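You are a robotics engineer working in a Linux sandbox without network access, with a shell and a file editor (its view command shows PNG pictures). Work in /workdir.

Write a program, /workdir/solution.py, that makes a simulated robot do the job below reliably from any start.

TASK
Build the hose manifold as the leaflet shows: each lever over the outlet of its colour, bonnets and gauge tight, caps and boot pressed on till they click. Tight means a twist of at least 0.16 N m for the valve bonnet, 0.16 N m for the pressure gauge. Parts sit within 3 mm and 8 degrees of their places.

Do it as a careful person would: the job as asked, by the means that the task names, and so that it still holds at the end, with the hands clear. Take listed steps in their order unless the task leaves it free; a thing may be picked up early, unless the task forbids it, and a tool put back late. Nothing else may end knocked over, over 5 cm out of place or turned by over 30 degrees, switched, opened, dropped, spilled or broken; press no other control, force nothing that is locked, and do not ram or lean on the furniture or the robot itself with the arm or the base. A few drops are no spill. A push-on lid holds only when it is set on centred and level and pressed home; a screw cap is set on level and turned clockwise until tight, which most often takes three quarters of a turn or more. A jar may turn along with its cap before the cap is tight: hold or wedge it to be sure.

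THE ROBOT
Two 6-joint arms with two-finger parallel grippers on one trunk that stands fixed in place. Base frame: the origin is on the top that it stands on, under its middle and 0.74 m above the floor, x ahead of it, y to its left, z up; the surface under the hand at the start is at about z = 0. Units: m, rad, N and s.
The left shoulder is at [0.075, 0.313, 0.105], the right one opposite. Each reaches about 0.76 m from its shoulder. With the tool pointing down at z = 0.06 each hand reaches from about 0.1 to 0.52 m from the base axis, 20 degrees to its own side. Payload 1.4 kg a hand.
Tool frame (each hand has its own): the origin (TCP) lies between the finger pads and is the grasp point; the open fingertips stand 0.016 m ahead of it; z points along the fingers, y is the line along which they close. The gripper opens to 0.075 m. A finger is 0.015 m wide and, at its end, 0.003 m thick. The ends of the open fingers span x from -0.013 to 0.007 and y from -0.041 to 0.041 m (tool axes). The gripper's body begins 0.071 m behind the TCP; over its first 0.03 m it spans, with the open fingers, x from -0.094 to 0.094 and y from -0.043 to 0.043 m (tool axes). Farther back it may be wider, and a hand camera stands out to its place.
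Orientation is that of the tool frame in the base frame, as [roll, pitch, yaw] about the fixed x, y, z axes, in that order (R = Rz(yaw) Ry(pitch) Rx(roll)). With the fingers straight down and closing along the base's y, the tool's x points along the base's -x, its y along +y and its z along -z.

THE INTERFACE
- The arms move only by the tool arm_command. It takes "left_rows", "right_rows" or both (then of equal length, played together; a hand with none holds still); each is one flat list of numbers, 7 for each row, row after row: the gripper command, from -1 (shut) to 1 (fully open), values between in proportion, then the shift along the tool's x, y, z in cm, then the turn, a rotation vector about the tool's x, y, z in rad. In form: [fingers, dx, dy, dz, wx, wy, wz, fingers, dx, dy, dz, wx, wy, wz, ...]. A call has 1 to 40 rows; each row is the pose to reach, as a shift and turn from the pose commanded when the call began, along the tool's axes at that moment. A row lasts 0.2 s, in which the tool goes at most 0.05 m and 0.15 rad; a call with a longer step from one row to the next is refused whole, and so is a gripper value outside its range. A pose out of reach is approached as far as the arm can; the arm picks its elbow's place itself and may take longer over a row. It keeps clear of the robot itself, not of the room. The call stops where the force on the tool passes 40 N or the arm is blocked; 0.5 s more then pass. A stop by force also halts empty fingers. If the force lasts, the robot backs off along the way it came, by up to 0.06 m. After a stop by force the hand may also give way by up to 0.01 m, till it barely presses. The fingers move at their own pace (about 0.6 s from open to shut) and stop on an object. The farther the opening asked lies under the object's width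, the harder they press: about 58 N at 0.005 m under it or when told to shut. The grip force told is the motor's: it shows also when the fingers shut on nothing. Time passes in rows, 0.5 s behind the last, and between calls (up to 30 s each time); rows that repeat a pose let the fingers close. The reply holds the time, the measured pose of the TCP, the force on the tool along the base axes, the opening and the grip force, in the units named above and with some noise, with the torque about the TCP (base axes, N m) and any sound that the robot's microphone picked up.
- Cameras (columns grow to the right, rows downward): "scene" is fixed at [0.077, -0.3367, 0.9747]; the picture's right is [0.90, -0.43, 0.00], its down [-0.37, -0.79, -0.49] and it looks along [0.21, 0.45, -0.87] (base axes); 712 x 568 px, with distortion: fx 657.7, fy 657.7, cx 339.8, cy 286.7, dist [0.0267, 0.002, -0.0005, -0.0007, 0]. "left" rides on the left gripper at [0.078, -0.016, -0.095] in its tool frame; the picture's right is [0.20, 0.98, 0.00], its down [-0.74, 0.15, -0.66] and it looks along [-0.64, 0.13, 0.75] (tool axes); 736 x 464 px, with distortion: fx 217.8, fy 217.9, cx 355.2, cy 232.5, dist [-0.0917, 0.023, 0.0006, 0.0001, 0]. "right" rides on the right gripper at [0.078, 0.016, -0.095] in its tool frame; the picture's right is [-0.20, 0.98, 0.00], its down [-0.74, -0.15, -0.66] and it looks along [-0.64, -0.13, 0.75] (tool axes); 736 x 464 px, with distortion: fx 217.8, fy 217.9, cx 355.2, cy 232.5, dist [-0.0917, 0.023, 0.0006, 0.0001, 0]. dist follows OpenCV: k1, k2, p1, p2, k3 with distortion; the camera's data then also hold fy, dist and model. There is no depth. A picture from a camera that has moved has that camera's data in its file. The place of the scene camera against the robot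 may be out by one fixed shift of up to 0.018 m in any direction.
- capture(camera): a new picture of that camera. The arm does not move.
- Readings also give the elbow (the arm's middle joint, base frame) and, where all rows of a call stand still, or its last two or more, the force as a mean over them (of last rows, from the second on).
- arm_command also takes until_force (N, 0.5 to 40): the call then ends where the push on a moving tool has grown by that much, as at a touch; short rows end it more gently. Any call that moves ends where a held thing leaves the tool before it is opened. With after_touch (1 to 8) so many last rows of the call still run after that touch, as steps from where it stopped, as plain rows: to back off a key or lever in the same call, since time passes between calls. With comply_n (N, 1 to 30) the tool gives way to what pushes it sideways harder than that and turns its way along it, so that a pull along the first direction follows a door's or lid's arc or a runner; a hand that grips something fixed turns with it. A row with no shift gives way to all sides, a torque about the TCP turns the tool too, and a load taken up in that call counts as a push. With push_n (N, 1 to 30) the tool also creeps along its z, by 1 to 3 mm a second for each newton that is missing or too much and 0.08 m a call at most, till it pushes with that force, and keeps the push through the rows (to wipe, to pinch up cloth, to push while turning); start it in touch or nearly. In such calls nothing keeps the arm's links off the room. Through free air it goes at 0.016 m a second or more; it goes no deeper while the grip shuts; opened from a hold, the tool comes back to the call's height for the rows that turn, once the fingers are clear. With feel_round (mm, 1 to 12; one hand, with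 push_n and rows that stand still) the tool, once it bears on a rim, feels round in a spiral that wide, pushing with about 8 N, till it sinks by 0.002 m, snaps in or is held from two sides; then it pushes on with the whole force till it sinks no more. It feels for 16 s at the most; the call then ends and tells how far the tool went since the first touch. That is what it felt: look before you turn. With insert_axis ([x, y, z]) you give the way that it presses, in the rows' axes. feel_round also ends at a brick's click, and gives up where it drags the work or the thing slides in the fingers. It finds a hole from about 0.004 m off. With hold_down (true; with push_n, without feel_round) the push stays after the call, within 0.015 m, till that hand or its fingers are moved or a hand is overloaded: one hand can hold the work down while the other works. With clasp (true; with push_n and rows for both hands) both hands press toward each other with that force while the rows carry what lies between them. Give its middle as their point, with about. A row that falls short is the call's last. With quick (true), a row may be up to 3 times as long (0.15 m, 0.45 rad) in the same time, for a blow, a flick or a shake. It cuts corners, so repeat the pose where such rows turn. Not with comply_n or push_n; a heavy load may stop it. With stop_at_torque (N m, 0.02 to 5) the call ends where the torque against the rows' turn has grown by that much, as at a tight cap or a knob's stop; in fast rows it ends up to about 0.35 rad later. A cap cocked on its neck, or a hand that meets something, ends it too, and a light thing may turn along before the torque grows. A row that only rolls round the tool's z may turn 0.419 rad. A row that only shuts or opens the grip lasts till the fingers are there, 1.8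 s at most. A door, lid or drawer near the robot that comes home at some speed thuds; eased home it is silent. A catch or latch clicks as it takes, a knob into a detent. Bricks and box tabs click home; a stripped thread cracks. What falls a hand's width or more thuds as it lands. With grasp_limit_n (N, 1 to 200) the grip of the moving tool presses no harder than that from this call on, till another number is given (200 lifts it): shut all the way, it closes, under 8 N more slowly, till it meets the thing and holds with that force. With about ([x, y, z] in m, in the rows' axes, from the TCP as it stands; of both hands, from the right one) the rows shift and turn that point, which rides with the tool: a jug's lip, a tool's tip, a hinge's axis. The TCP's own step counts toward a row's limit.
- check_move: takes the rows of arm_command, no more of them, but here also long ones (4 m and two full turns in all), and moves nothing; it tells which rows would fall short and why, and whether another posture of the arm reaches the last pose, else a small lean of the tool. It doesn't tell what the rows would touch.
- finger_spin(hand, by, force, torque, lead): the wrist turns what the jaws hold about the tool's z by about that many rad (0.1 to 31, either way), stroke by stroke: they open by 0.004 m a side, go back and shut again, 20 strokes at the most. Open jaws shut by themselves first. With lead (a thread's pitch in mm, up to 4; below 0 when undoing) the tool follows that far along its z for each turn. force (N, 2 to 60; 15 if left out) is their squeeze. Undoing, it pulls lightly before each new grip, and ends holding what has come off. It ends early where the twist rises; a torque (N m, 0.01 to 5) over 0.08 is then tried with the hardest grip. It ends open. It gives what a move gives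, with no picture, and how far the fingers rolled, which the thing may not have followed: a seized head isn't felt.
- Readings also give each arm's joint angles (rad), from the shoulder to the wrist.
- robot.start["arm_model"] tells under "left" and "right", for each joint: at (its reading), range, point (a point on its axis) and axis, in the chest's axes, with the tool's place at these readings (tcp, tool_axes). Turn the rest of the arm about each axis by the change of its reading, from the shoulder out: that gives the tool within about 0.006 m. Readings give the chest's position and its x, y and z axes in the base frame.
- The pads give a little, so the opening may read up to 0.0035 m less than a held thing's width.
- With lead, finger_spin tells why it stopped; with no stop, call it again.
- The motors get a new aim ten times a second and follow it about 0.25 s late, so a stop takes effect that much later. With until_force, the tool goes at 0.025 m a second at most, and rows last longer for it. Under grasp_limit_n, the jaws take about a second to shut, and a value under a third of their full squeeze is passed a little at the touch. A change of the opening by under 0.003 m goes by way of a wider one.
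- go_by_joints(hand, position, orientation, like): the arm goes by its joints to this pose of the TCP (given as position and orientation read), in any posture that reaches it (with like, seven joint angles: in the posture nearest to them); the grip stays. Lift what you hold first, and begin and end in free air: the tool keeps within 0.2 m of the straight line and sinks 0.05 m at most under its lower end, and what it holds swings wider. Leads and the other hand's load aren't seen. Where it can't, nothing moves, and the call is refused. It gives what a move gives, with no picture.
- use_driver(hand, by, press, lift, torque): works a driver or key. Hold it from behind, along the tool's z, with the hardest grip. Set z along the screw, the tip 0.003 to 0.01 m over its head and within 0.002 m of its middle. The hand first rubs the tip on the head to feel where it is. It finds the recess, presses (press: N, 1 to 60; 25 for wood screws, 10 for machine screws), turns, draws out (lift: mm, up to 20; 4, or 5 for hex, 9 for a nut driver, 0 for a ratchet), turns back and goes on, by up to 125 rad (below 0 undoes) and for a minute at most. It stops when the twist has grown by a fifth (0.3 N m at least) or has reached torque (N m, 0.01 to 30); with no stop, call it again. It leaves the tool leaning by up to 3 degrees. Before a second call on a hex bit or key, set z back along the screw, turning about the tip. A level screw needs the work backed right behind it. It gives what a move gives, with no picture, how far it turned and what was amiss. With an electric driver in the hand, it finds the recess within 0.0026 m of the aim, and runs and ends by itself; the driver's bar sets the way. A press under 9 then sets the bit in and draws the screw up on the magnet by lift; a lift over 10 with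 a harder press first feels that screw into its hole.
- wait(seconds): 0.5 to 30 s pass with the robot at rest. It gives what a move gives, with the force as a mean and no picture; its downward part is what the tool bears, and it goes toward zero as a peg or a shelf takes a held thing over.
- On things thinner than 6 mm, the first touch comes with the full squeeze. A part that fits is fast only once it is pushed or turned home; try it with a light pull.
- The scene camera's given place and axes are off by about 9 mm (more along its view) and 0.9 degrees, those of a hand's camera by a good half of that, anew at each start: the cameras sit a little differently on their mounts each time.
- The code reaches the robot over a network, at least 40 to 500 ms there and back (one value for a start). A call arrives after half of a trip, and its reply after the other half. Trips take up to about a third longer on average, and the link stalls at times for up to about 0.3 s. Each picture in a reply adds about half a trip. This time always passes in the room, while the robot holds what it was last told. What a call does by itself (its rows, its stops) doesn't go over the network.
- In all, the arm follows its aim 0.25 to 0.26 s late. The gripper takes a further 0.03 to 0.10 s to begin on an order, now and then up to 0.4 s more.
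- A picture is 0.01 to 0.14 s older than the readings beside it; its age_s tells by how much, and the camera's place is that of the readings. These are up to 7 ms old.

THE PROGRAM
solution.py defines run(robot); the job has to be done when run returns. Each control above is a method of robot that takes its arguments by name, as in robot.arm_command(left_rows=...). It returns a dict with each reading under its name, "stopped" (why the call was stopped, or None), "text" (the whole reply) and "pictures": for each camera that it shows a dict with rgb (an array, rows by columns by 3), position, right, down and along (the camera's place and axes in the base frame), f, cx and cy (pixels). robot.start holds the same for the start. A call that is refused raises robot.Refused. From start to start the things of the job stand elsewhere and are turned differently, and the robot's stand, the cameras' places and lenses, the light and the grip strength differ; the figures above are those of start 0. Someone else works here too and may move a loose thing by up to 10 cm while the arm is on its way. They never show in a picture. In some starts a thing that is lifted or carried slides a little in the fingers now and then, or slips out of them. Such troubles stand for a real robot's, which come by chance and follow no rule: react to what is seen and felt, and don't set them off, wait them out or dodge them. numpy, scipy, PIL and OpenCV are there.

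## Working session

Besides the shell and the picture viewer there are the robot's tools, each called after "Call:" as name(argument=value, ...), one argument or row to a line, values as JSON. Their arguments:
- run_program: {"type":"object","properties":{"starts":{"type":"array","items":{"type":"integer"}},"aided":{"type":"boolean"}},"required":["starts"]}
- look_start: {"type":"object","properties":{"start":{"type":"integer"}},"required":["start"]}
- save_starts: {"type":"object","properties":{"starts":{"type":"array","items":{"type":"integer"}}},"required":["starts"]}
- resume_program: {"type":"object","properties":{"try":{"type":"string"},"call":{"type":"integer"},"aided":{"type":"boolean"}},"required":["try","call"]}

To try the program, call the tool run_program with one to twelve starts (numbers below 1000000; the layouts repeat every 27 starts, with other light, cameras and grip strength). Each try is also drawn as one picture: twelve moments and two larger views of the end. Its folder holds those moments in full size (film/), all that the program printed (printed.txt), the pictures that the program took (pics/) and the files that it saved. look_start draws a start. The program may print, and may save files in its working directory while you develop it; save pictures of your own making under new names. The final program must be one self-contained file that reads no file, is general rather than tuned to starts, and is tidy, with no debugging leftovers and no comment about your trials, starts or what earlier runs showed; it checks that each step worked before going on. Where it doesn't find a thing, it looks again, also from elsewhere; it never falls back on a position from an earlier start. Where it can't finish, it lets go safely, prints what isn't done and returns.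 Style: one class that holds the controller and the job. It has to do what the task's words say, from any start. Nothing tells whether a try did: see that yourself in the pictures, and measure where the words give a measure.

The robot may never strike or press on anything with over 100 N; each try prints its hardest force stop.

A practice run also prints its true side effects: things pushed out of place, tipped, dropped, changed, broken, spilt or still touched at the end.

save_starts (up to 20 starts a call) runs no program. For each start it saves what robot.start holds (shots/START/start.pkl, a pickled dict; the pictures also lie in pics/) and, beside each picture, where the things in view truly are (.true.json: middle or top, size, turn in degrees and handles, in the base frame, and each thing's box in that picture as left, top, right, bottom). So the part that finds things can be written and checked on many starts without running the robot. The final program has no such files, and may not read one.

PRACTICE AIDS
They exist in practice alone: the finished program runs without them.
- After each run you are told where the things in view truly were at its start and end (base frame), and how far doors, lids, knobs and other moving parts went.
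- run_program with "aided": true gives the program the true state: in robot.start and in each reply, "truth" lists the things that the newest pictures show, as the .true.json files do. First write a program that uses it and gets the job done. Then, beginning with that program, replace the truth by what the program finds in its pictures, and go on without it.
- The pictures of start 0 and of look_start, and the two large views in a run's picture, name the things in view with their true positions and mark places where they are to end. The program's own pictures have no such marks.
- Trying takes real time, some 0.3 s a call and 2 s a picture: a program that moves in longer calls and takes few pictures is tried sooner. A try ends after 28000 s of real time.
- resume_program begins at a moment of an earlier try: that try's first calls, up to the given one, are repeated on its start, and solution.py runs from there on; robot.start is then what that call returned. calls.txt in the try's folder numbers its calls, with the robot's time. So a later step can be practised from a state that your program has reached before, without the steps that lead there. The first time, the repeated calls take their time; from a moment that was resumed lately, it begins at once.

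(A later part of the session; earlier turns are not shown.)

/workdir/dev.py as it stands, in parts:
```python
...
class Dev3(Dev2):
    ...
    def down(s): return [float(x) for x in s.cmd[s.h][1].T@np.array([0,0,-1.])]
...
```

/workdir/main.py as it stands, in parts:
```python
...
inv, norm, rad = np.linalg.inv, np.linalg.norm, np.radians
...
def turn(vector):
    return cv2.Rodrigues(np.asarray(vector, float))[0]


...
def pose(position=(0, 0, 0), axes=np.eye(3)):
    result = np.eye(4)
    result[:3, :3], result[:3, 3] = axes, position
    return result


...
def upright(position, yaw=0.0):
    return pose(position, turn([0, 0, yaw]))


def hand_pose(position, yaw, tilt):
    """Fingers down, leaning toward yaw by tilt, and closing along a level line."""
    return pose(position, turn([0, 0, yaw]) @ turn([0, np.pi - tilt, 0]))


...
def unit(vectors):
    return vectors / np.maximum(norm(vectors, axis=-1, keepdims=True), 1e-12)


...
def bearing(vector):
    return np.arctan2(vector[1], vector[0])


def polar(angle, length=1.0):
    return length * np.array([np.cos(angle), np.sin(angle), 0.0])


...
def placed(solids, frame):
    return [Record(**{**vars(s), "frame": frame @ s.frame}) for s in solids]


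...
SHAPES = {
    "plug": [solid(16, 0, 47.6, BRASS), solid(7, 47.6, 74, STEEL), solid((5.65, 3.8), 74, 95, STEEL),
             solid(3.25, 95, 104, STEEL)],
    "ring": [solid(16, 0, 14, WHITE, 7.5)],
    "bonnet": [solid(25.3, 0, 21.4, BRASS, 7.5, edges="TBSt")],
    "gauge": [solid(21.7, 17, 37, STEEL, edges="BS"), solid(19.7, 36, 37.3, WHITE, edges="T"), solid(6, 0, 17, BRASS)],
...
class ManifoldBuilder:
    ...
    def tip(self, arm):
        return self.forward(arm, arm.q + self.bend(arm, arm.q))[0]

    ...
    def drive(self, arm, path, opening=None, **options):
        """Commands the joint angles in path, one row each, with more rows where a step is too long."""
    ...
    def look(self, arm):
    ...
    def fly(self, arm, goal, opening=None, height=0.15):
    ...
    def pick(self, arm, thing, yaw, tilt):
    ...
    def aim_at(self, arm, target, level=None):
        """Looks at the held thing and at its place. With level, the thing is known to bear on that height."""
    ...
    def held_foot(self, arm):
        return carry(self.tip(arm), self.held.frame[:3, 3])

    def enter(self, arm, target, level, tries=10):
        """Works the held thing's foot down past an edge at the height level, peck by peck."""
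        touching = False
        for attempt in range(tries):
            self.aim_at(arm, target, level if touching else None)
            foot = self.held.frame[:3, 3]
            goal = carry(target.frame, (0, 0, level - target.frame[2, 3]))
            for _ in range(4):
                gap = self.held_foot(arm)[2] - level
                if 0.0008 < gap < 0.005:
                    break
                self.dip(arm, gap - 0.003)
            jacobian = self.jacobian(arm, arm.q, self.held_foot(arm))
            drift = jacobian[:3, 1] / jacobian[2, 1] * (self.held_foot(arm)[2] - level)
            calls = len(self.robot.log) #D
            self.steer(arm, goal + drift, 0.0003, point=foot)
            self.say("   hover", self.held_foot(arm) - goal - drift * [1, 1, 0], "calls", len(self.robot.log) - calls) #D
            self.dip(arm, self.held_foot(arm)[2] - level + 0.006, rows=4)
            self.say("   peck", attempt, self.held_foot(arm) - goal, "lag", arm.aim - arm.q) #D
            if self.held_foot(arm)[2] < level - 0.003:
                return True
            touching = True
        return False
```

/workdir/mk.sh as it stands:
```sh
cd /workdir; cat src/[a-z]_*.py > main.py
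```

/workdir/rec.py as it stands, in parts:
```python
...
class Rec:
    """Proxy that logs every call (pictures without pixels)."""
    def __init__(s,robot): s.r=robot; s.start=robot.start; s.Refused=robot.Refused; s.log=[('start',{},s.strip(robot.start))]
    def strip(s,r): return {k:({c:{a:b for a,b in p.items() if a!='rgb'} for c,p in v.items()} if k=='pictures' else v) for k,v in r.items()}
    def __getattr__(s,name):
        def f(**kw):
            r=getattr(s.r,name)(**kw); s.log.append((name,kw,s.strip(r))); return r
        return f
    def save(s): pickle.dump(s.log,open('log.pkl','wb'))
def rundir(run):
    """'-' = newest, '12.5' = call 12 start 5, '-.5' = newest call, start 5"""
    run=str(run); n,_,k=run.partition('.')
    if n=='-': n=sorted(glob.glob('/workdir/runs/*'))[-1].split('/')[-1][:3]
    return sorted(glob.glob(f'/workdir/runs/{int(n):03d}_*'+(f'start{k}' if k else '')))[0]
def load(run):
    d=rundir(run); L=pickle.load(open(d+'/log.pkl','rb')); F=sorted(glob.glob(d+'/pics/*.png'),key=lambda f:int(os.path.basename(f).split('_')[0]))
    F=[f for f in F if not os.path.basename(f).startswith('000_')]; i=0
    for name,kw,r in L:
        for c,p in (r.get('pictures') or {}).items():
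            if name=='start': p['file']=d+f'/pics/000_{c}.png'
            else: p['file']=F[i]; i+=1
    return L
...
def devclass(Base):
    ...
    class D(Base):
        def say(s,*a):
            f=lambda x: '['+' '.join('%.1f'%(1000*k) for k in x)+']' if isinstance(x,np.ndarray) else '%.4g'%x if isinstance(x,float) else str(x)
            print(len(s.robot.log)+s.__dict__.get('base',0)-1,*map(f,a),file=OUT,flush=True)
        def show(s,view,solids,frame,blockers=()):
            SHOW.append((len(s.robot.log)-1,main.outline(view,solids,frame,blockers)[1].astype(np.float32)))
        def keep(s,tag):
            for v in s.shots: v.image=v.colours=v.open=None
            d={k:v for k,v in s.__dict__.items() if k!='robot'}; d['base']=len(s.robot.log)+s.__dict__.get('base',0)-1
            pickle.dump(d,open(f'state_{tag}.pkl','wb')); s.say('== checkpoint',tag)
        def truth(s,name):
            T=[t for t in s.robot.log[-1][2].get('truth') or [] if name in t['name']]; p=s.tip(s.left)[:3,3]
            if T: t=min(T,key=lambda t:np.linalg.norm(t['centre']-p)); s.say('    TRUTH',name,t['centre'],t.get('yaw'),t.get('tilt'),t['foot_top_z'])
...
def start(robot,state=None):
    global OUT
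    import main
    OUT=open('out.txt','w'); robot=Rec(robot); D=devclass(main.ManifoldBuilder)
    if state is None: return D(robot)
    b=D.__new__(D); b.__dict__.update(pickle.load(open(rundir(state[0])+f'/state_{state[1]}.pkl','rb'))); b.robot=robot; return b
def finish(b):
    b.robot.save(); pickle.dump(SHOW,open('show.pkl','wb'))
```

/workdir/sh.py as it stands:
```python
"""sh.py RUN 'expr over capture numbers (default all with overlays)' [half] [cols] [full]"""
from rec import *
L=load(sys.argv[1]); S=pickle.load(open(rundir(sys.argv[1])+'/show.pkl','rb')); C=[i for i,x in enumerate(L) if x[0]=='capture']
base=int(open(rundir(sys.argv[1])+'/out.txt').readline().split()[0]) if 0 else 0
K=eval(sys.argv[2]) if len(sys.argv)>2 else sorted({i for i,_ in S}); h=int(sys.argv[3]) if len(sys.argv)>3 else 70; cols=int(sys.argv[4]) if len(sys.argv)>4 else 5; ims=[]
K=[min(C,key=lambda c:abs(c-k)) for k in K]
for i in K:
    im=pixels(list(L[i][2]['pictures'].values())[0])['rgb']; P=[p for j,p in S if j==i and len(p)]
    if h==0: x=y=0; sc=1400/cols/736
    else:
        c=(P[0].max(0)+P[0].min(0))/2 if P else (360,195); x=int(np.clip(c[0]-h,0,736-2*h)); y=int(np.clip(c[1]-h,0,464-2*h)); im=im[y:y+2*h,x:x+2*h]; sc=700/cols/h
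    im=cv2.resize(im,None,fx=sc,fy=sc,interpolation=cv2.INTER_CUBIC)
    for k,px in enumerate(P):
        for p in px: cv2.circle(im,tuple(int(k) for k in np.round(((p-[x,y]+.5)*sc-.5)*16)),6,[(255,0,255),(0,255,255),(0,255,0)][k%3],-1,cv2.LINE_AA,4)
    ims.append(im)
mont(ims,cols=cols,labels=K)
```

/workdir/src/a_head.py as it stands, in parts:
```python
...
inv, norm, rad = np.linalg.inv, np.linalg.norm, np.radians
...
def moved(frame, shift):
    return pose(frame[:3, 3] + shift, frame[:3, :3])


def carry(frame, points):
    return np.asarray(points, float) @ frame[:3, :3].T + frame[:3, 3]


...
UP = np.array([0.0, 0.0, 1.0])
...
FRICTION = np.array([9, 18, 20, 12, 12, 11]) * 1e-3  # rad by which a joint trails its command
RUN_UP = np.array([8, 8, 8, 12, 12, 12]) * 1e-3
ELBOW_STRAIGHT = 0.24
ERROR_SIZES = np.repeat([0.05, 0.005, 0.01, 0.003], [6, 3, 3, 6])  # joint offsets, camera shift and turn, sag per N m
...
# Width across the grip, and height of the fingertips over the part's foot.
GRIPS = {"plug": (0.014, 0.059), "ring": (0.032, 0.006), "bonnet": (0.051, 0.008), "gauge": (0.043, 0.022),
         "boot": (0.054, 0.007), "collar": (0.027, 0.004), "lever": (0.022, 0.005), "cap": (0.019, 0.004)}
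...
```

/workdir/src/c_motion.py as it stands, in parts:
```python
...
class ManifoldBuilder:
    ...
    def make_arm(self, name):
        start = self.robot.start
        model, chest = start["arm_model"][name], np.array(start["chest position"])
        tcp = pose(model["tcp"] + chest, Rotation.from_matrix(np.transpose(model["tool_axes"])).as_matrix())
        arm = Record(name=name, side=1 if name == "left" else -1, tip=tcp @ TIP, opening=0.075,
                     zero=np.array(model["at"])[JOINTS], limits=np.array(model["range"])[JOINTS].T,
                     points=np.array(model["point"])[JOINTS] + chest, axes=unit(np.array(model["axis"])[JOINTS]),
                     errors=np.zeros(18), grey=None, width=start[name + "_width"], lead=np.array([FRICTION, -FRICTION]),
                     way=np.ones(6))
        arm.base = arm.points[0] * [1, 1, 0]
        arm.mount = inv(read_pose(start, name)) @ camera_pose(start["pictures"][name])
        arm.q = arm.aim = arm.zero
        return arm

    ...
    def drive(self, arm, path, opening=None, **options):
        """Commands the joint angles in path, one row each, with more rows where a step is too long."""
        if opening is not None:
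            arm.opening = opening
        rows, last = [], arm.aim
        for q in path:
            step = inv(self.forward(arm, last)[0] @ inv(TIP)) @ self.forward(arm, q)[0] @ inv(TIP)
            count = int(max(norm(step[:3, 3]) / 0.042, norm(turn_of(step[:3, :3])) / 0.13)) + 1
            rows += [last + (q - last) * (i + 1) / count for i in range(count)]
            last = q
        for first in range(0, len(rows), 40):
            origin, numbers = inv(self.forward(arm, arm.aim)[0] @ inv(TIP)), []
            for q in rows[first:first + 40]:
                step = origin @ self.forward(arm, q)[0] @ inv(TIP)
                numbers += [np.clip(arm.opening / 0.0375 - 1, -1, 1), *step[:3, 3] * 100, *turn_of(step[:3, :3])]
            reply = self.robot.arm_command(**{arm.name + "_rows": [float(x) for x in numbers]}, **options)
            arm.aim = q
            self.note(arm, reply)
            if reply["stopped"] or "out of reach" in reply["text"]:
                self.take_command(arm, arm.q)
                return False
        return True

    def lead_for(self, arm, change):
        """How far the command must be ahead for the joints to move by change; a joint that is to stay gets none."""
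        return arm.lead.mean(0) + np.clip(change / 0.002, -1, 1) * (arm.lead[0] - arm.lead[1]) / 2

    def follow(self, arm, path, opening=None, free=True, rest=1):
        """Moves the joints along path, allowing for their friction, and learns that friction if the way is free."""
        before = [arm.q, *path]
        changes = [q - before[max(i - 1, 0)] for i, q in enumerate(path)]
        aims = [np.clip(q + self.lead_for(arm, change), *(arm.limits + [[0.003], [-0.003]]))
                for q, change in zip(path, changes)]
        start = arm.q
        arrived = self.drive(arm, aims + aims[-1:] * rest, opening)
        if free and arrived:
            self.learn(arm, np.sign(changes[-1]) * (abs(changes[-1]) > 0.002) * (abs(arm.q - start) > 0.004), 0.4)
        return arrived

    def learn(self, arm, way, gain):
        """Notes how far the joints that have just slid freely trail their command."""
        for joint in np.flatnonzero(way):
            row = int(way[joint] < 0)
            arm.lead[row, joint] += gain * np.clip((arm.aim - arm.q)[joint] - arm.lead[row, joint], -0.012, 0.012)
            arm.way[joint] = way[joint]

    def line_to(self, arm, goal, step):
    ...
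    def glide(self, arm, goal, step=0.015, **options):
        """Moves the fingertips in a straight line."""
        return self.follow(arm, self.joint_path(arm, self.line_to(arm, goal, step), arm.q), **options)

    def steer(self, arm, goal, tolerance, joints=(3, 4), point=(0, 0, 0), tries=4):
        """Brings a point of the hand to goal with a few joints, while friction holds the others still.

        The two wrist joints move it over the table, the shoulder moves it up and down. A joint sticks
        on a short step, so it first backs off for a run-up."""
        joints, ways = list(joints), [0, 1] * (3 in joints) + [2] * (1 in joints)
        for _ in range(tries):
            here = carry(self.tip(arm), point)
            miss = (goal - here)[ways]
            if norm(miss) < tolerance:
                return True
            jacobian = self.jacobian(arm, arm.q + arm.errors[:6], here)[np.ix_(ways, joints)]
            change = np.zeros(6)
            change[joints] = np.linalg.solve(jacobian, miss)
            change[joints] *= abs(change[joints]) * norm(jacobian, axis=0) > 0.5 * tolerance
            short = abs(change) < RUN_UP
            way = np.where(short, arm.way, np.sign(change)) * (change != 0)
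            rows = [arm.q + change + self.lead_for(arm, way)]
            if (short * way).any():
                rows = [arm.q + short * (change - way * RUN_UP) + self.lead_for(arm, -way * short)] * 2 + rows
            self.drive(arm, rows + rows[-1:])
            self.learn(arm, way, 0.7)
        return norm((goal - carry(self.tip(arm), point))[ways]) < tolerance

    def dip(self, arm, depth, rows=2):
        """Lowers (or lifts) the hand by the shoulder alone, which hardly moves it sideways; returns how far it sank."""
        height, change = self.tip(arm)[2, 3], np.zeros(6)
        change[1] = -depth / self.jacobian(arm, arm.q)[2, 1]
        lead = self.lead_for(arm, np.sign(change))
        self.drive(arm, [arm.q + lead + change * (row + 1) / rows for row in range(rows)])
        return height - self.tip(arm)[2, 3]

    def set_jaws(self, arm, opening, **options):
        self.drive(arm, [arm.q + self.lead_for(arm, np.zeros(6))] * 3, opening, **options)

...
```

```bash
cd /workdir; ls runs | tail -2; cat runs/014*/out.txt
```

```text
013_start0
014_start0
52 dip [325.6 308.9 6.0] [3.7 7.7] lag [-0.3 15.6 -1.0 0.5 -0.1 0.2]
53 dip [324.8 309.4 3.9] [1.8 5.6] lag [1.8 17.5 0.0 -1.4 -1.0 0.3]
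54 dip [324.8 309.6 3.8] [1.7 5.5] lag [0.8 26.5 -1.1 -0.2 -0.3 1.2]
55 dip [324.8 309.2 3.8] [1.7 5.5] lag [-1.4 26.8 -1.0 -0.6 -0.4 0.9]
56 dip [324.8 309.0 3.8] [1.7 5.5] lag [-0.7 26.7 -0.9 -0.6 -0.7 -0.3]
57 dip [324.8 309.3 3.8] [1.7 5.5] lag [1.2 26.6 -0.8 -0.6 -0.7 -0.4]
58 dip [324.8 309.6 3.8] [1.7 5.5] lag [1.2 26.6 -0.8 -0.6 -0.2 1.5]
59 dip [324.8 309.3 3.8] [1.7 5.5] lag [-1.1 26.8 -1.0 -0.6 -0.3 1.3]
60 dip [324.8 309.1 3.8] [1.7 5.5] lag [-0.7 26.7 -0.9 -0.6 -0.7 -0.3]
63 dip [323.0 310.6 6.3] [6.5 6.1] lag [0.4 16.8 -1.7 -0.6 -0.1 -1.2]
64 dip [322.1 310.7 4.0] [4.3 3.8] lag [0.8 20.3 -3.4 0.6 0.0 1.2]
65 dip [321.2 310.5 2.1] [2.5 1.9] lag [-0.1 20.8 -2.7 -0.6 0.0 0.2]
66 dip [321.2 309.7 2.0] [2.4 1.7] lag [-3.1 28.6 -2.9 0.0 -0.6 1.2]
67 dip [321.3 309.4 1.9] [2.3 1.7] lag [-0.3 30.7 -4.9 2.8 0.6 0.1]
68 dip [321.5 309.5 1.9] [2.3 1.7] lag [0.4 28.7 -2.4 0.4 -0.5 0.7]
69 dip [321.5 309.5 1.9] [2.3 1.7] lag [0.1 29.4 -3.3 0.6 -0.5 0.4]
70 dip [321.5 309.6 1.9] [2.3 1.7] lag [0.4 29.4 -3.3 0.6 -0.5 0.8]
71 dip [321.5 309.6 1.9] [2.3 1.7] lag [0.1 29.4 -3.3 0.6 -0.5 0.4]
74 dip [145.3 467.1 6.2] [4.9 7.2] lag [1.7 15.1 -5.6 2.0 -1.4 1.1]
75 dip [144.4 466.4 4.4] [3.1 5.3] lag [3.6 23.7 -5.1 0.9 1.1 2.0]
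76 dip [144.3 466.4 4.2] [3.1 5.1] lag [-0.9 23.9 2.1 -5.3 -2.2 -0.5]
77 dip [144.3 466.4 4.1] [3.1 4.9] lag [0.9 24.6 1.7 -4.7 0.1 1.3]
78 dip [144.3 466.4 4.1] [3.1 4.9] lag [0.6 27.0 0.5 -3.9 -0.0 -1.0]
79 dip [143.9 466.5 4.1] [3.1 4.8] lag [1.9 31.2 -2.7 -1.8 -0.6 1.3]
80 dip [143.7 466.5 4.1] [3.2 4.8] lag [0.8 32.3 -3.5 -1.1 -0.6 1.2]
81 dip [143.7 466.5 4.0] [3.1 4.6] lag [0.6 22.4 3.5 -6.2 -0.1 -0.0]
82 dip [143.7 466.5 4.0] [3.2 4.6] lag [-0.1 27.5 0.1 -3.8 -0.8 1.3]
85 steer 0 [-1.3 -0.1 -3.7] dq [-2.0 -3.0 3.7 5.8 9.3 -0.1] lag [1.0 0.1 -8.2 -12.6 15.9 0.6]
86 steer 0 [-0.2 0.4 -3.4] dq [-1.9 1.4 -2.6 -1.8 -0.1 0.1] lag [0.9 -4.2 -2.0 -15.3 15.9 0.3]
87 steer 0 [-1.8 0.2 -3.2] dq [1.3 1.0 -2.5 8.5 0.2 -0.8] lag [-2.3 -3.8 -2.1 -23.6 13.3 1.2]
88 steer 1 [0.4 -0.3 -3.0] dq [-1.0 -0.4 1.1 -12.6 -0.3 1.2] lag [-0.0 -2.4 -5.7 -17.8 16.7 -0.7]
89 steer 1 [1.5 0.0 -2.9] dq [-0.3 -0.1 0.2 -4.2 1.7 -0.3] lag [-0.6 -2.8 -4.8 -12.8 15.4 0.7]
90 steer 1 [2.2 0.0 -2.7] dq [-0.3 -0.1 -0.4 -2.5 -0.2 -0.3] lag [-0.7 -2.8 -4.2 -6.4 14.6 0.7]
91 steer 2 [-2.0 -0.5 -3.3] dq [1.1 -1.1 1.3 22.0 -2.6 0.8] lag [-2.1 -1.8 -5.8 6.4 4.0 -0.3]
92 steer 2 [-0.7 -0.4 -3.1] dq [2.1 -0.4 0.3 -5.2 5.8 0.2] lag [-3.1 -2.5 -4.9 6.2 13.3 0.3]
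93 steer 2 [0.1 1.0 -3.0] dq [-2.6 1.5 -2.0 -0.7 2.8 -0.6] lag [1.7 -4.4 -2.5 4.9 13.4 1.1]
94 steer 3 [-1.2 -0.6 -2.9] dq [1.4 -1.8 2.4 -8.5 -0.0 1.4] lag [-2.4 -1.1 -7.0 3.9 14.7 -1.0]
95 steer 3 [-0.6 -0.3 -2.7] dq [-0.1 -0.1 -0.4 -1.6 1.9 -0.1] lag [-0.9 -2.8 -4.2 1.9 16.5 0.5]
96 steer 3 [1.0 0.0 -2.2] dq [-0.5 1.0 -2.6 -3.5 1.6 -0.5] lag [-0.4 -3.9 -1.9 3.9 16.3 0.9]
97 steer 4 [1.6 0.3 -2.7] dq [-1.9 -0.0 0.9 7.2 -22.1 -1.9] lag [1.0 -2.9 -5.5 10.0 -10.3 2.4]
98 steer 4 [-0.6 0.4 -2.5] dq [0.6 -1.4 0.3 8.1 0.5 0.5] lag [-1.6 -1.5 -4.9 5.7 -14.0 -0.0]
99 steer 4 [-0.5 0.6 -2.3] dq [-0.3 0.5 -1.4 0.9 0.4 1.6] lag [-0.7 -3.4 -3.2 3.0 -15.4 -1.2]
100 steer 5 [0.2 -0.6 -2.2] dq [0.5 -0.4 0.4 -3.4 5.7 -0.4] lag [-1.5 -2.5 -5.0 5.7 -12.5 0.9]
101 steer 5 [1.0 0.2 -2.3] dq [-0.2 0.3 0.0 -2.6 5.1 0.8] lag [-0.8 -3.2 -4.6 8.9 -15.0 -0.4]
102 steer 5 [2.3 -0.1 -2.0] dq [1.3 0.4 -1.1 -4.4 1.6 -0.6] lag [-2.3 -3.2 -3.5 15.8 -17.9 1.1]
103 steer 6 [-0.6 0.2 -2.6] dq [-1.8 0.1 0.3 21.0 -8.4 -2.0] lag [0.8 -3.0 -4.9 10.9 -13.4 2.5]
104 steer 6 [-0.3 -0.3 -2.5] dq [1.3 -0.5 0.3 -1.8 0.2 1.3] lag [-2.3 -2.4 -4.9 11.1 0.6 -0.9]
105 steer 6 [-1.9 -0.1 -2.6] dq [0.6 0.7 -0.9 7.2 1.5 0.5] lag [-1.6 -3.6 -3.6 3.2 -14.0 -0.0]
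106 steer 7 [-1.8 -0.1 -2.2] dq [0.8 -0.0 -1.1 -5.9 -1.6 -1.0] lag [-1.8 -2.9 -3.5 -16.5 -13.9 1.4]
107 steer 7 [1.0 -0.0 -2.0] dq [0.7 -1.1 2.0 -13.0 3.6 0.9] lag [-1.7 -1.8 -6.6 -8.1 -16.0 -0.4]
108 steer 7 [0.5 0.4 -2.1] dq [0.1 0.7 -1.0 3.2 2.2 0.0] lag [-1.0 -3.6 -3.6 -9.1 -1.8 0.4]
109 steer 8 [-0.6 -0.1 -1.9] dq [-1.5 -0.2 -0.6 0.9 -1.9 0.5] lag [0.5 -2.6 -4.0 -12.2 -11.9 -0.0]
110 steer 8 [-1.0 0.4 -1.9] dq [-0.0 0.1 -0.2 2.0 2.1 -0.0] lag [-1.0 -3.0 -4.4 -15.7 -0.5 0.5]
111 steer 8 [-0.6 1.2 -2.0] dq [-2.0 1.1 -0.9 -0.4 0.5 -1.9] lag [1.0 -4.0 -3.7 -18.1 -14.8 2.4]
112 steer 9 [-0.5 -0.6 -1.6] dq [-0.3 -0.8 0.1 -6.3 1.8 0.8] lag [-0.7 -2.0 -4.6 -18.2 -10.2 -0.3]
113 steer 9 [1.1 -0.1 -1.5] dq [-0.1 0.7 -0.6 -5.3 3.7 -0.1] lag [-0.8 -3.6 -4.0 -14.0 -11.4 0.5]
114 steer 9 [-0.2 0.1 -1.6] dq [-0.6 -2.2 2.7 2.6 -0.7 0.4] lag [-0.4 -0.7 -7.3 -13.3 3.1 0.1]
115 steer 10 [0.9 -0.3 -1.5] dq [0.6 0.1 -0.4 -0.8 2.1 0.6] lag [-1.5 -3.0 -4.2 -10.6 -11.9 -0.1]
116 steer 10 [0.2 -0.4 -1.5] dq [1.9 0.1 -0.3 3.1 2.1 -0.2] lag [-2.9 -3.0 -4.3 -11.0 0.1 0.6]
117 steer 10 [-0.8 0.9 -1.4] dq [0.9 0.0 -0.8 5.3 7.9 -1.2] lag [-1.8 -2.9 -3.8 -15.6 -17.6 1.6]
118 steer 11 [-1.3 0.2 -1.3] dq [-2.0 0.3 -1.3 4.9 -16.8 -0.0] lag [1.0 -3.2 -3.2 -20.4 -12.1 0.5]
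119 steer 11 [-0.9 0.2 -1.2] dq [-0.1 0.2 -0.6 -0.6 -0.1 -0.1] lag [-0.9 -3.1 -4.0 -22.8 1.6 0.6]
120 steer 11 [0.8 0.8 -0.7] dq [-2.5 -0.5 -0.9 -5.7 -0.5 -0.4] lag [1.5 -2.4 -3.7 -19.5 2.0 0.8]
121 steer 12 [-0.3 -0.2 -0.8] dq [2.3 0.8 0.2 -5.8 -1.9 1.3] lag [-3.3 -3.7 -4.8 -20.8 -16.5 -0.9]
122 steer 12 [0.5 -0.2 -0.6] dq [0.6 -1.2 1.0 -4.0 1.7 -0.3] lag [-1.6 -1.7 -5.6 -17.5 -16.0 0.7]
123 steer 12 [2.8 0.1 -0.3] dq [-0.8 0.8 -1.3 -7.6 1.6 0.3] lag [-0.2 -3.7 -3.2 -8.9 -1.5 0.2]
124 steer 13 [2.6 -0.5 -0.5] dq [0.1 -0.7 0.7 8.7 -13.3 0.9] lag [-1.0 -2.2 -5.3 16.3 -14.7 -0.5]
125 steer 13 [-1.0 0.1 -0.8] dq [-0.8 -0.1 -0.4 14.5 0.0 1.0] lag [-0.2 -2.8 -4.2 8.7 -13.9 -0.6]
126 steer 13 [1.2 -1.3 -0.6] dq [3.7 0.9 -0.7 -8.3 -0.0 -2.1] lag [-4.7 -3.8 -3.8 14.6 0.9 2.6]
```

```bash
cd /workdir; cat > solution.py <<'E'
import sys; sys.path.insert(0,'/workdir')
from main import *
import rec,pickle
def run(robot):
    b=rec.start(robot,('13','survey')); a=b.left
    for m in b.arms: m.way=np.ones(6)
    R=[]
    try:
        az=lambda p:bearing(p-a.base); T=rad(16)
        P=np.array((0.40,0.26,0.135)); b.fly(a,hand_pose(P,az(P),T))
        rng=np.random.default_rng(0); q0=a.q.copy(); E=np.array([0,0,0,1,1,0.])*1e-3
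        def go(tag,seq,c):
            q=a.q; b.drive(a,[c+E*s for s in seq]); R.append((tag,(a.q-q)*1e3,(c-a.q)*1e3,(b.tip(a)[:3,3]-P)*1e3))
        for sgn in (1,-1):
          for name,seq in (('A1',[-45,-45,15,15]),('A2',[-45,-45,-15,15,15]),('A4',[-45,-45,-10,5,10,15]),('A8',[-45,-45,-10,0,5,9,12,15,15]),('B',[-40,32,-25,20,-16,12,-9,6,0]),('B2',[-40,-40,30,30,-22,-22,16,16,-12,-12,8,8,0])):
            for k in range(7):
                go((name,sgn),[sgn*s for s in seq],q0+E*rng.uniform(-6,6,6))
        for A in (15,20,25,30,35,40):
            for sgn in (1,1,1,-1,-1,-1):
                c=q0.copy(); c[3:5]=a.q[3:5]; go(('pulse',A*sgn),[A*sgn,0],c)
        c=q0.copy(); c[3:5]=a.q[3:5]
        for s in list(range(6,44,2))+list(range(20,-30,-2)): go(('ramp',s),[s],c)
    finally: rec.finish(b); pickle.dump(R,open('R.pkl','wb'))
E
```

```text
(no output)
```

Call:
resume_program(
  try="013_start0",
  call=50,
)

```text
start 0: the program ran to its end; ended at 347 s after 165 calls; force stops 0; side effects: none; picture: runs/015_start0/film.png
truly, at the start (base frame, m): manifold body middle [0.476, 0.174, 0.04], turned -87.0 degrees; valve plug middle [0.176, 0.573, 0.052], turned 69.0 degrees; gland ring middle [0.437, 0.579, 0.007], turned 124.0 degrees; spacer collar middle [0.436, -0.189, 0.005], turned -149.0 degrees; valve lever middle [0.222, -0.122, 0.008], turned -69.0 degrees; valve plug middle [0.251, 0.652, 0.052], turned -1.0 degrees; gland ring middle [0.318, 0.483, 0.007], turned 70.0 degrees; spacer collar middle [0.248, -0.268, 0.005], turned -165.0 degrees; valve lever middle [0.521, -0.196, 0.008], turned 142.0 degrees; valve plug middle [0.598, 0.52, 0.052], turned -126.0 degrees; gland ring middle [0.548, 0.399, 0.007],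 turned 88.0 degrees; spacer collar middle [0.222, -0.209, 0.005], turned 43.0 degrees; valve lever middle [0.358, -0.106, 0.008], turned 10.0 degrees; valve bonnet middle [0.24, 0.378, 0.011], turned 92.0 degrees; stem cap middle [0.226, 0.185, 0.007], turned -16.0 degrees; valve bonnet middle [0.474, 0.449, 0.011], turned 129.0 degrees
truly, at the end (base frame, m): manifold body middle [0.476, 0.174, 0.04], turned -87.0 degrees; valve plug middle [0.176, 0.573, 0.052], turned 69.0 degrees; gland ring middle [0.437, 0.579, 0.007], turned 124.0 degrees; spacer collar middle [0.436, -0.189, 0.005], turned -149.0 degrees; valve lever middle [0.222, -0.122, 0.008], turned -69.0 degrees; valve plug middle [0.251, 0.652, 0.052], turned -1.0 degrees; gland ring middle [0.318, 0.483, 0.007], turned 70.0 degrees; spacer collar middle [0.248, -0.268, 0.005], turned -165.0 degrees; valve lever middle [0.521, -0.196, 0.008], turned 142.0 degrees; valve plug middle [0.598, 0.52, 0.052], turned -126.0 degrees; gland ring middle [0.548, 0.399, 0.007], turned 88.0 degrees; spacer collar middle [0.222, -0.209, 0.005], turned 43.0 degrees; valve lever middle [0.358, -0.106, 0.008], turned 10.0 degrees; valve bonnet middle [0.24, 0.378, 0.011], turned 92.0 degrees; stem cap middle [0.226, 0.185, 0.007], turned -16.0 degrees; valve bonnet middle [0.474, 0.449, 0.011], turned 129.0 degrees
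```

```bash
cd /workdir; cat > t3.py <<'E'
from rec import *
R=pickle.load(open(rundir('-')+'/R.pkl','rb'))
import itertools
for tag,g in itertools.groupby(R,lambda r:r[0] if r[0][0]!='ramp' else 'ramp'):
    g=list(g)
    if tag=='ramp': print('ramp J4',[round(r[1][3],1) for r in g]); print('lag',[round(r[2][3]+r[0][1]) for r in g]); print('ramp J5',[round(r[1][4],1) for r in g]); print('lag',[round(r[2][4]+r[0][1]) for r in g])
    elif tag[0]=='pulse': print(tag,'J4',np.array([r[1][3] for r in g]).round(1),'J5',np.array([r[1][4] for r in g]).round(1))
    else: print(tag,'J4',np.array([r[2][3] for r in g]).round(1),'J5',np.array([r[2][4] for r in g]).round(1))
E
python t3.py | sed 's/np.float64//g; s/[()]//g'
```

```text
'A1', 1 J4 [-0.2  3.9 -1.2  5.3  0.9 -1.7 -1.9] J5 [ 1.8  2.8 -2.5  4.7 -2.3  0.1 -4.3]
'A2', 1 J4 [-5.8 -4.2 -6.5 -4.3  0.3 -0.7  0.3] J5 [-3.9 -4.8  0.4 -2.9  1.7 -0.6 -1.8]
'A4', 1 J4 [ 5.6 -0.1 -0.7  0.7  1.9 -3.3 -3.9] J5 [ 2.5 -3.7 -5.1 -0.8  2.5 -0.7 -1.4]
'A8', 1 J4 [-6.7 -6.3 -1.7 -3.5 -1.2 -6.2 -5.6] J5 [-1.3 -3.7  4.2  2.5  4.3 -2.  -2.9]
'B', 1 J4 [ 0.6  0.1  0.5 -0.1  5.1  5.2 10.5] J5 [0.3 6.8 5.4 1.2 3.2 5.4 3.9]
'B2', 1 J4 [-2.6 -8.8 -4.5  0.9  5.4 -3.8 -4.2] J5 [ 1.6  1.2 -0.7  2.2  1.8  3.8  0.8]
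'A1', -1 J4 [ 0.7 -6.5 -4.  -1.2  3.   0.2  0.3] J5 [-0.7 -0.8 -1.1  1.7  2.5  2.5  2.9]
'A2', -1 J4 [ 1.7 -3.  -2.3  6.7  4.  -3.3 -1.1] J5 [ 0.3  2.4 -1.4  1.2  5.2  0.9  1.2]
'A4', -1 J4 [-0.1  2.9 -0.6 -1.4  2.9  2.5 -2.9] J5 [-0.8  4.5 -1.9 -2.7  0.1 -2.5  1.5]
'A8', -1 J4 [-7.4  2.2 -0.2  6.2 -0.3  1.9  0.3] J5 [ 2.2  0.9 -1.3  2.1  1.6  0.5  0.8]
'B', -1 J4 [ -6.3  -3.6  -4.3 -11.3  -5.8  -7.8  -1. ] J5 [-1.6 -3.9 -4.2 -2.  -6.1 -4.7 -2.9]
'B2', -1 J4 [-3.3 -4.3 -3.1 -3.2 -7.9 -5.6 -3.4] J5 [-2.1 -1.6 -0.6 -0.9 -0.5 -5.9 -2. ]
'pulse', 15 J4 [-1.4  3.2 -0.4] J5 [0.8 0.3 1.4]
'pulse', -15 J4 [ 0.6 -0.1 -0. ] J5 [-2.3  0.1 -0.1]
'pulse', 20 J4 [ 2.2 -0.5  1.9] J5 [ 2.3 -0.2  0.1]
'pulse', -20 J4 [-2.3 -0.4 -0. ] J5 [-2.2 -0.2 -0.1]
'pulse', 25 J4 [ 6.4 11.2  6.1] J5 [2.9 0.4 0.3]
'pulse', -25 J4 [-1.5  0.5 -2.4] J5 [-1.9  0.1 -0.2]
'pulse', 30 J4 [ 3.9 -0.8  6.3] J5 [2.1 3.1 2.3]
'pulse', -30 J4 [-3.5 -5.2 -1.7] J5 [-3.1 -2.5 -4.1]
'pulse', 35 J4 [7.9 8.  6.3] J5 [7.7 4.4 5. ]
'pulse', -35 J4 [-6.6 -6.7 -3.6] J5 [-4.3 -3.3 -2.1]
'pulse', 40 J4 [14.3 10.9 14.1] J5 [6.8 5.4 8.1]
'pulse', -40 J4 [-9.2 -3.9 -5.7] J5 [-6.8 -5.1 -3.2]
ramp J4 [2.4, -2.1, 3.7, 2.1, -0.1, -0.1, 0.8, -0.1, 3.5, 2.0, -0.2, 9.8, 0.9, 2.2, -0.4, 0.0, 4.3, 0.6, 7.8, -2.3, -4.5, 0.1, -5.2, 0.2, 1.1, -2.0, -1.0, -7.5, -3.4, 1.1, 0.1, -3.8, -2.2, -5.4, 0.6, -1.5, -2.6, 0.4, 0.0, 0.1, -7.6, -2.1, -2.2, -3.1]
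lag [4, 8, 6, 6, 8, 10, 11, 14, 12, 12, 14, 6, 7, 7, 10, 12, 9, 11, 5, -15, -12, -14, -11, -13, -16, -16, -17, -12, -10, -13, -16, -14, -13, -10, -13, -13, -13, -15, -17, -19, -14, -14, -13, -12]
ramp J5 [-0.0, -0.2, 2.5, 1.1, -0.1, -0.2, -0.0, 2.5, 2.2, -0.1, 2.2, 3.2, 0.2, 6.8, 4.4, -0.0, 1.2, 2.0, 2.3, -2.1, 0.1, -2.4, -0.1, 0.2, -2.0, 0.0, -0.3, -1.2, -4.9, -6.5, 0.1, -0.9, -0.3, -2.2, -0.0, -2.1, -2.3, -7.8, 0.1, 0.1, -4.6, -0.0, -0.2, 0.0]
lag [6, 8, 8, 9, 11, 13, 15, 15, 14, 16, 16, 15, 17, 12, 10, 12, 12, 12, 12, -8, -10, -9, -11, -14, -13, -16, -17, -18, -15, -10, -13, -14, -15, -15, -17, -17, -17, -11, -13, -15, -12, -14, -16, -18]
```

```bash
cd /workdir; python - <<'E'
s=open('src/c_motion.py').read()
a=s.index("    def steer("); b=s.index("    def dip(")
s=s[:a]+'''    def steer(self, arm, goal, tolerance, joints=(3, 4), point=(0, 0, 0), tries=7):
        """Brings a point of the hand to goal with a few joints, while friction holds the others still.

        The two wrist joints move it over the table, the shoulder moves it up and down. A joint sticks
        on a short step, so it is tapped along by pulses."""
        joints, ways = list(joints), [0, 1] * (3 in joints) + [2] * (1 in joints)
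        extra = np.zeros(6)
        for _ in range(tries):
            here = carry(self.tip(arm), point)
            miss = (goal - here)[ways]
            if norm(miss) < tolerance:
                return True
            jacobian = self.jacobian(arm, arm.q + arm.errors[:6], here)[np.ix_(ways, joints)]
            change = np.zeros(6)
            change[joints] = np.linalg.solve(jacobian, miss)
            change[joints] *= abs(change[joints]) * norm(jacobian, axis=0) > 0.6 * tolerance
            start, way, short = arm.q, np.sign(change), abs(change) < 0.009
            extra *= extra * way > 0
            step = start + 0.9 * change + self.lead_for(arm, way) + extra
            self.drive(arm, [step + short * (1.3 * change + 0.7 * FRICTION * way),
                             np.where(short, start + change + self.lead_for(arm, 0 * way), step)])
            extra += way * 0.004 * ((arm.q - start) * way < 0.4 * abs(change))
        return norm((goal - carry(self.tip(arm), point))[ways]) < tolerance

'''+s[b:]
s=s.replace("            arm.way[joint] = way[joint]\n","").replace(",\n                     way=np.ones(6))",")").replace("abs(arm.q - start) > 0.004), 0.4)","abs(arm.q - start) > 0.006), 0.25)")
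open('src/c_motion.py','w').write(s)
s=open('src/a_head.py').read()
s=s.replace("RUN_UP = np.array([8, 8, 8, 12, 12, 12]) * 1e-3\n","").replace('"plug": (0.014, 0.059)','"plug": (0.014, 0.060)')
open('src/a_head.py','w').write(s)
E
sh mk.sh; cat > solution.py <<'E'
import sys; sys.path.insert(0,'/workdir')
from main import *
import rec
def run(robot):
    b=rec.start(robot,('13','survey')); a=b.left
    try:
        seats=sorted([t for t in b.things if t.kind=='seat'],key=lambda t:-t.middle[1])
        plug=min([t for t in b.things if t.kind=='plug'],key=lambda t:norm(t.middle-a.base))
        az=lambda p:bearing(p-a.base); T=rad(16)
        b.pick(a,plug,az(plug.middle),T); b.truth('plug')
        S=seats[0].frame[:3,3]
        b.fly(a,hand_pose(S+UP*(0.072+0.012+0.06),az(S),T))
        t=Record(solids=SHAPES['seat'],frame=seats[0].frame,play=(0,0,0),pivot=(0,0,0.072))
        ok=b.enter(a,t,0.072); b.say('entered',ok); b.look(a); b.truth('plug'); b.keep('in')
        if ok:
            for k in range(3):
                b.glide(a,moved(b.tip(a),-UP*0.014),0.005,free=False); b.say(b.held_foot(a),a.aim-a.q); b.look(a); b.truth('plug')
            b.set_jaws(a,0.025); b.glide(a,moved(b.tip(a),UP*0.05)); b.look(a); b.truth('plug'); b.keep('plug')
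    finally: rec.finish(b)
E
```

```text
(no output)
```

Call:
resume_program(
  try="013_start0",
  call=50,
  aided=true,
)

```text
start 0: the program ran to its end; ended at 113 s after 32 calls; force stops 0; side effects: none; picture: runs/016_start0/film.png
truly, at the start (base frame, m): manifold body middle [0.476, 0.174, 0.04], turned -87.0 degrees; valve plug middle [0.176, 0.573, 0.052], turned 69.0 degrees; gland ring middle [0.437, 0.579, 0.007], turned 124.0 degrees; spacer collar middle [0.436, -0.189, 0.005], turned -149.0 degrees; valve lever middle [0.222, -0.122, 0.008], turned -69.0 degrees; valve plug middle [0.251, 0.652, 0.052], turned -1.0 degrees; gland ring middle [0.318, 0.483, 0.007], turned 70.0 degrees; spacer collar middle [0.248, -0.268, 0.005], turned -165.0 degrees; valve lever middle [0.521, -0.196, 0.008], turned 142.0 degrees; valve plug middle [0.598, 0.52, 0.052], turned -126.0 degrees; gland ring middle [0.548, 0.399, 0.007], turned 88.0 degrees; spacer collar middle [0.222, -0.209, 0.005], turned 43.0 degrees; valve lever middle [0.358, -0.106, 0.008], turned 10.0 degrees; valve bonnet middle [0.24, 0.378, 0.011], turned 92.0 degrees; stem cap middle [0.226, 0.185, 0.007], turned -16.0 degrees; valve bonnet middle [0.474, 0.449, 0.011], turned 129.0 degrees
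truly, at the end (base frame, m): manifold body middle [0.476, 0.174, 0.04], turned -87.0 degrees; valve plug middle [0.441, 0.267, 0.068], turned -4.0 degrees; gland ring middle [0.437, 0.579, 0.007], turned 124.0 degrees; spacer collar middle [0.436, -0.189, 0.005], turned -149.0 degrees; valve lever middle [0.222, -0.122, 0.008], turned -69.0 degrees; gland ring middle [0.318, 0.483, 0.007], turned 70.0 degrees; spacer collar middle [0.248, -0.268, 0.005], turned -165.0 degrees; valve lever middle [0.521, -0.196, 0.008], turned 142.0 degrees; valve plug middle [0.598, 0.52, 0.052], turned -126.0 degrees; gland ring middle [0.548, 0.399, 0.007], turned 88.0 degrees; spacer collar middle [0.222, -0.209, 0.005], turned 43.0 degrees; valve lever middle [0.358, -0.106, 0.008], turned 10.0 degrees; valve bonnet middle [0.24, 0.378, 0.011], turned 92.0 degrees; stem cap middle [0.226, 0.185, 0.007], turned -16.0 degrees; valve bonnet middle [0.474, 0.449, 0.011], turned 129.0 degrees; stem cap middle [0.194, 0.034, 0.007], turned -19.0 degrees
```

```bash
cd /workdir; ls runs | tail -1; cat runs/016*/out.txt; python sh.py - 'sorted({i for i,_ in S})' 70 5
```

```text
016_start0
52   pick look True [176.8 567.2 0.0] tip miss [-0.6 0.1 0.4]
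52     local [0.6 0.1 -0.0] depth z -0.001405
54   pick look True [177.0 567.3 0.0] tip miss [-2.9 -2.1 -3.3]
54     local [0.7 0.7 -0.0] depth z -0.0007183
58   at grasp [-0.2 -0.7 -0.4]
60   width 0.0134 [16.1 0.0 57.4]
61     held 0.80 [15.3 0.8 57.1] axis [8.0 30.5]
61     TRUTH plug [0.173, 0.57, 0.077] 69 2 [0.024, 0.13]
63     held 0.63 [15.4 0.8 57.1] axis [53.0 -3.4]
63     target 0.76 [437.0 257.3 0.0] [0.0 -0.0] miss [-3.7 -4.2 77.4]
71    hover [0.1 0.0 -1.2] calls 4
72    peck 0 [-0.4 0.4 -3.1] lag [-1.8 20.4 -1.2 -4.6 -2.2 0.2]
72 entered True
73     TRUTH plug [0.44, 0.265, 0.123] -4 2 [0.071, 0.176]
73 == checkpoint in
74 [436.8 257.3 69.2] [-2.1 15.3 22.7 -26.3 -0.7 0.1]
75     TRUTH plug [0.438, 0.265, 0.124] -4 1 [0.072, 0.176]
76 [439.3 257.4 51.7] [-3.0 -23.4 5.4 2.8 -5.2 -1.6]
77     TRUTH plug [0.441, 0.266, 0.105] -4 1 [0.053, 0.157]
78 [439.6 257.9 33.1] [-0.4 -7.7 -1.4 2.8 -1.5 -0.4]
79     TRUTH plug [0.441, 0.266, 0.087] -4 1 [0.034, 0.139]
82     TRUTH plug [0.441, 0.267, 0.068] -4 0 [0.016, 0.12]
82 == checkpoint plug
```

View /workdir/v/a.png

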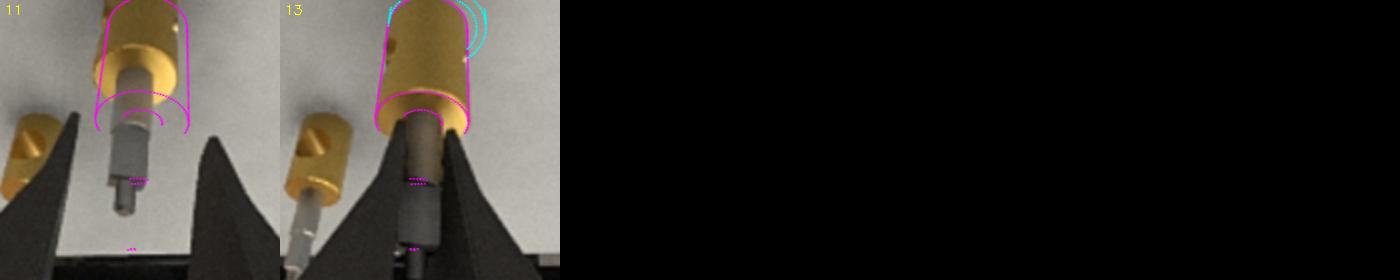

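```bash
cd /workdir; ls runs/016_start0/pics | grep png | tr '\n' ' '; head -5 runs/016_start0/calls.txt; tail -3 runs/016_start0/calls.txt; python - <<'E'
from rec import *
L=pickle.load(open(rundir(16)+'/log.pkl','rb'))
print(L[0][2].keys(), L[0][2].get('pictures',{}).keys())
for i,x in enumerate(L):
    if x[0]=='arm_command' and i>21: print(i,x[2]['text'][-330:].replace('\n',' | '))
E
```

```text
063_left.png 065_left.png 068_left.png 076_left.png 079_left.png 090_left.png 093_left.png 095_left.png 097_left.png 101_left.png 1 0.9 s go_by_joints
2 3.6 s arm_command
3 4.5 s go_by_joints
4 6.0 s arm_command
5 7.7 s arm_command
80 110.6 s arm_command
81 112.4 s arm_command
82 112.6 s capture
dict_keys(['stopped', 'text', 'time', 'left_position', 'left_orientation', 'left_wrist_force', 'left_torque', 'left_width', 'left_gripper_force', 'left_joint angles', 'left_elbow', 'right_position', 'right_orientation', 'right_wrist_force', 'right_torque', 'right_width', 'right_gripper_force', 'right_joint angles', 'right_elbow', 'chest position', 'chest axes', 'taken', 'truth', 'pictures', 'arm_model']) dict_keys(['left'])
22 .03, -0.03] | right_width: 0.0749 | right_gripper_force: 0.1 | right_joint angles: [0.002, -0.213, 0.0, 1.885, 1.436, 1.571, 0.007] | right_elbow: [0.0241, -0.2998, 0.3629] | left joints allow a turn about the tool's z of: [2.094, -2.094] | chest position: [0.0001, 0.0, 0.1051] | chest axes: [[1.0, 0.0, 0.0], [0.0, 1.0, 0.0], [0.0, 0.0, 1.0]]
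24 ght_width: 0.0749 | right_gripper_force: 0.0 | right_joint angles: [0.002, -0.213, 0.0, 1.885, 1.436, 1.571, 0.007] | right_elbow: [0.0241, -0.2998, 0.3629] | left joints allow a turn about the tool's z of: [2.094, -2.094] | chest position: [0.0001, 0.0, 0.1051] | chest axes: [[1.0, 0.0, 0.0001], [0.0, 1.0, 0.0001], [-0.0001, -0.0001, 1.0]]
26 .03, -0.04] | right_width: 0.0749 | right_gripper_force: 0.0 | right_joint angles: [0.002, -0.213, 0.0, 1.885, 1.436, 1.571, 0.007] | right_elbow: [0.0241, -0.2998, 0.3629] | left joints allow a turn about the tool's z of: [2.094, -2.094] | chest position: [0.0001, 0.0, 0.1051] | chest axes: [[1.0, 0.0, 0.0], [0.0, 1.0, 0.0], [0.0, 0.0, 1.0]]
28 .02, -0.05] | right_width: 0.0749 | right_gripper_force: 0.0 | right_joint angles: [0.002, -0.213, 0.0, 1.885, 1.436, 1.571, 0.007] | right_elbow: [0.0241, -0.2998, 0.3629] | left joints allow a turn about the tool's z of: [2.094, -2.094] | chest position: [0.0001, 0.0, 0.1051] | chest axes: [[1.0, 0.0, 0.0], [0.0, 1.0, 0.0], [0.0, 0.0, 1.0]]
30 -0.01, 0.0] | right_width: 0.0749 | right_gripper_force: 0.1 | right_joint angles: [0.002, -0.213, 0.0, 1.885, 1.436, 1.571, 0.007] | right_elbow: [0.0241, -0.2998, 0.3629] | left joints allow a turn about the tool's z of: [2.094, -2.094] | chest position: [0.0001, 0.0, 0.1051] | chest axes: [[1.0, 0.0, 0.0], [0.0, 1.0, 0.0], [0.0, 0.0, 1.0]]
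31 .03, -0.05] | right_width: 0.0749 | right_gripper_force: 0.0 | right_joint angles: [0.002, -0.213, 0.0, 1.885, 1.436, 1.571, 0.007] | right_elbow: [0.0241, -0.2998, 0.3629] | left joints allow a turn about the tool's z of: [2.094, -2.094] | chest position: [0.0001, 0.0, 0.1051] | chest axes: [[1.0, 0.0, 0.0], [0.0, 1.0, 0.0], [0.0, 0.0, 1.0]]
```

```bash
cd /workdir; python - <<'E'
s=open('rec.py').read()
s=s.replace("""    F=[f for f in F if not os.path.basename(f).startswith('000_')]; i=0
""","""    F=F[len(F)-sum(len(r.get('pictures') or {}) for n,k,r in L[1:]):]; i=0
""")
s=s.replace("SHOW.append((len(s.robot.log)-1,","SHOW.append((len(s.robot.log)-1,")
s=s.replace("b.robot=robot; return b","b.robot=robot; robot.log[0][1]['base']=b.base; return b")
open('rec.py','w').write(s)
s=open('sh.py').read()
s=s.replace("base=int(open(rundir(sys.argv[1])+'/out.txt').readline().split()[0]) if 0 else 0","base=L[0][1].get('base',0); A=sorted({i+base for i,_ in S}); CC=[c+base for c in C]")
s=s.replace("K=eval(sys.argv[2]) if len(sys.argv)>2 else sorted({i for i,_ in S})","K=eval(sys.argv[2]) if len(sys.argv)>2 else A").replace("abs(c-k))","abs(c+base-k))").replace("labels=K)","labels=[k+base for k in K])")
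open('sh.py','w').write(s)
s=open('src/e_job.py').read()
a=s.index("    def enter(")
s=s[:a]+'''    def enter(self, arm, target, level, depth=0.007, tolerance=0.0004, tries=10):
        """Works the held thing's foot down past an edge at the height level, peck by peck."""
        touching, edge = False, level
        for attempt in range(tries):
            self.aim_at(arm, target, level if touching else None)
            foot = self.held.frame[:3, 3]
            goal = carry(target.frame, (0, 0, level - target.frame[2, 3]))
            for _ in range(4):
                gap = self.held_foot(arm)[2] - level
                if (0.0008 if touching else 0.003) < gap < 0.007:
                    break
                self.dip(arm, gap - 0.004)
            jacobian = self.jacobian(arm, arm.q, self.held_foot(arm))
            drift = jacobian[:3, 1] / jacobian[2, 1] * (self.held_foot(arm)[2] - level)
            calls = len(self.robot.log) #D
            self.steer(arm, goal + drift, tolerance, point=foot)
            self.say("   hover", self.held_foot(arm) - goal - drift * [1, 1, 0], "calls", len(self.robot.log) - calls) #D
            self.dip(arm, self.held_foot(arm)[2] - level + depth + 0.002, rows=4)
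            self.say("   peck", attempt, self.held_foot(arm) - goal, "lag", arm.aim - arm.q) #D
            if self.held_foot(arm)[2] < level - depth + 0.0025:
                return True
            touching = True
        return False

    def grip_pose(self, foot, yaw):
        """The hand's pose that holds the held thing upright with its foot there."""
        down = self.held.frame[:3, 2]
        return hand_pose(foot, yaw, 0) @ pose((0, 0, 0), turn(unit(np.cross(down, -UP)) * np.arccos(-down[2]))) @ pose(-self.held.frame[:3, 3])
'''
open('src/e_job.py','w').write(s)
E
sh mk.sh; cat > solution.py <<'E'
import sys; sys.path.insert(0,'/workdir')
from main import *
import rec
def run(robot):
    b=rec.start(robot,('16','plug')); a=b.left
    snd=lambda:b.say('   sound:',[l for l in b.reply['text'].split('\n') if 'sound' in l or 'heard' in l], b.reply['stopped'])
    try:
        seats=sorted([t for t in b.things if t.kind=='seat'],key=lambda t:-t.middle[1])
        az=lambda p:bearing(p-a.base); T=rad(16)
        S=seats[0].frame[:3,3]
        b.set_jaws(a,0.0); b.glide(a,hand_pose(S+UP*0.135+polar(az(S),0.003),az(S),T),rest=2); b.steer(a,S+polar(az(S),0.003),0.001); v=b.look(a)
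        b.show(v,SHAPES['plug'],upright(S+UP*0.016,rad(-4)))
        for d in (0.01,0.01,0.01,0.02,0.03):
            b.dip(a,d,3); b.say('press',b.tip(a)[:3,3],a.aim-a.q,b.reply['left_wrist_force']); snd()
        b.dip(a,-0.02); b.look(a); b.truth('plug')
        ring=min([t for t in b.things if t.kind=='ring'],key=lambda t:norm(t.middle-a.base))
        b.pick(a,ring,az(ring.middle),T); b.truth('ring')
        b.fly(a,b.grip_pose(S+UP*0.13,az(S)))
        t=Record(solids=SHAPES['seat']+placed(SHAPES['plug'],upright(UP*0.016,rad(-4))),frame=seats[0].frame,play=(0,0,0),pivot=(0,0,0.072))
        b.aim_at(a,t); b.truth('ring')
        for lev in (0.111,0.090):
            b.glide(a,b.grip_pose(t.frame[:3,3]+UP*(lev+0.005),az(S)),0.005,free=False)
            ok=b.enter(a,t,lev); b.say('entered',ok); b.aim_at(a,t); b.truth('ring')
        b.keep('ringon')
        b.glide(a,b.grip_pose(t.frame[:3,3]+UP*0.068,az(S)),0.005,free=False);  b.aim_at(a,t); b.truth('ring')
        b.set_jaws(a,0.045); b.glide(a,moved(b.tip(a),UP*0.05)); b.look(a); b.truth('ring'); b.keep('ring')
    finally: rec.finish(b)
E
```

```text
(no output)
```

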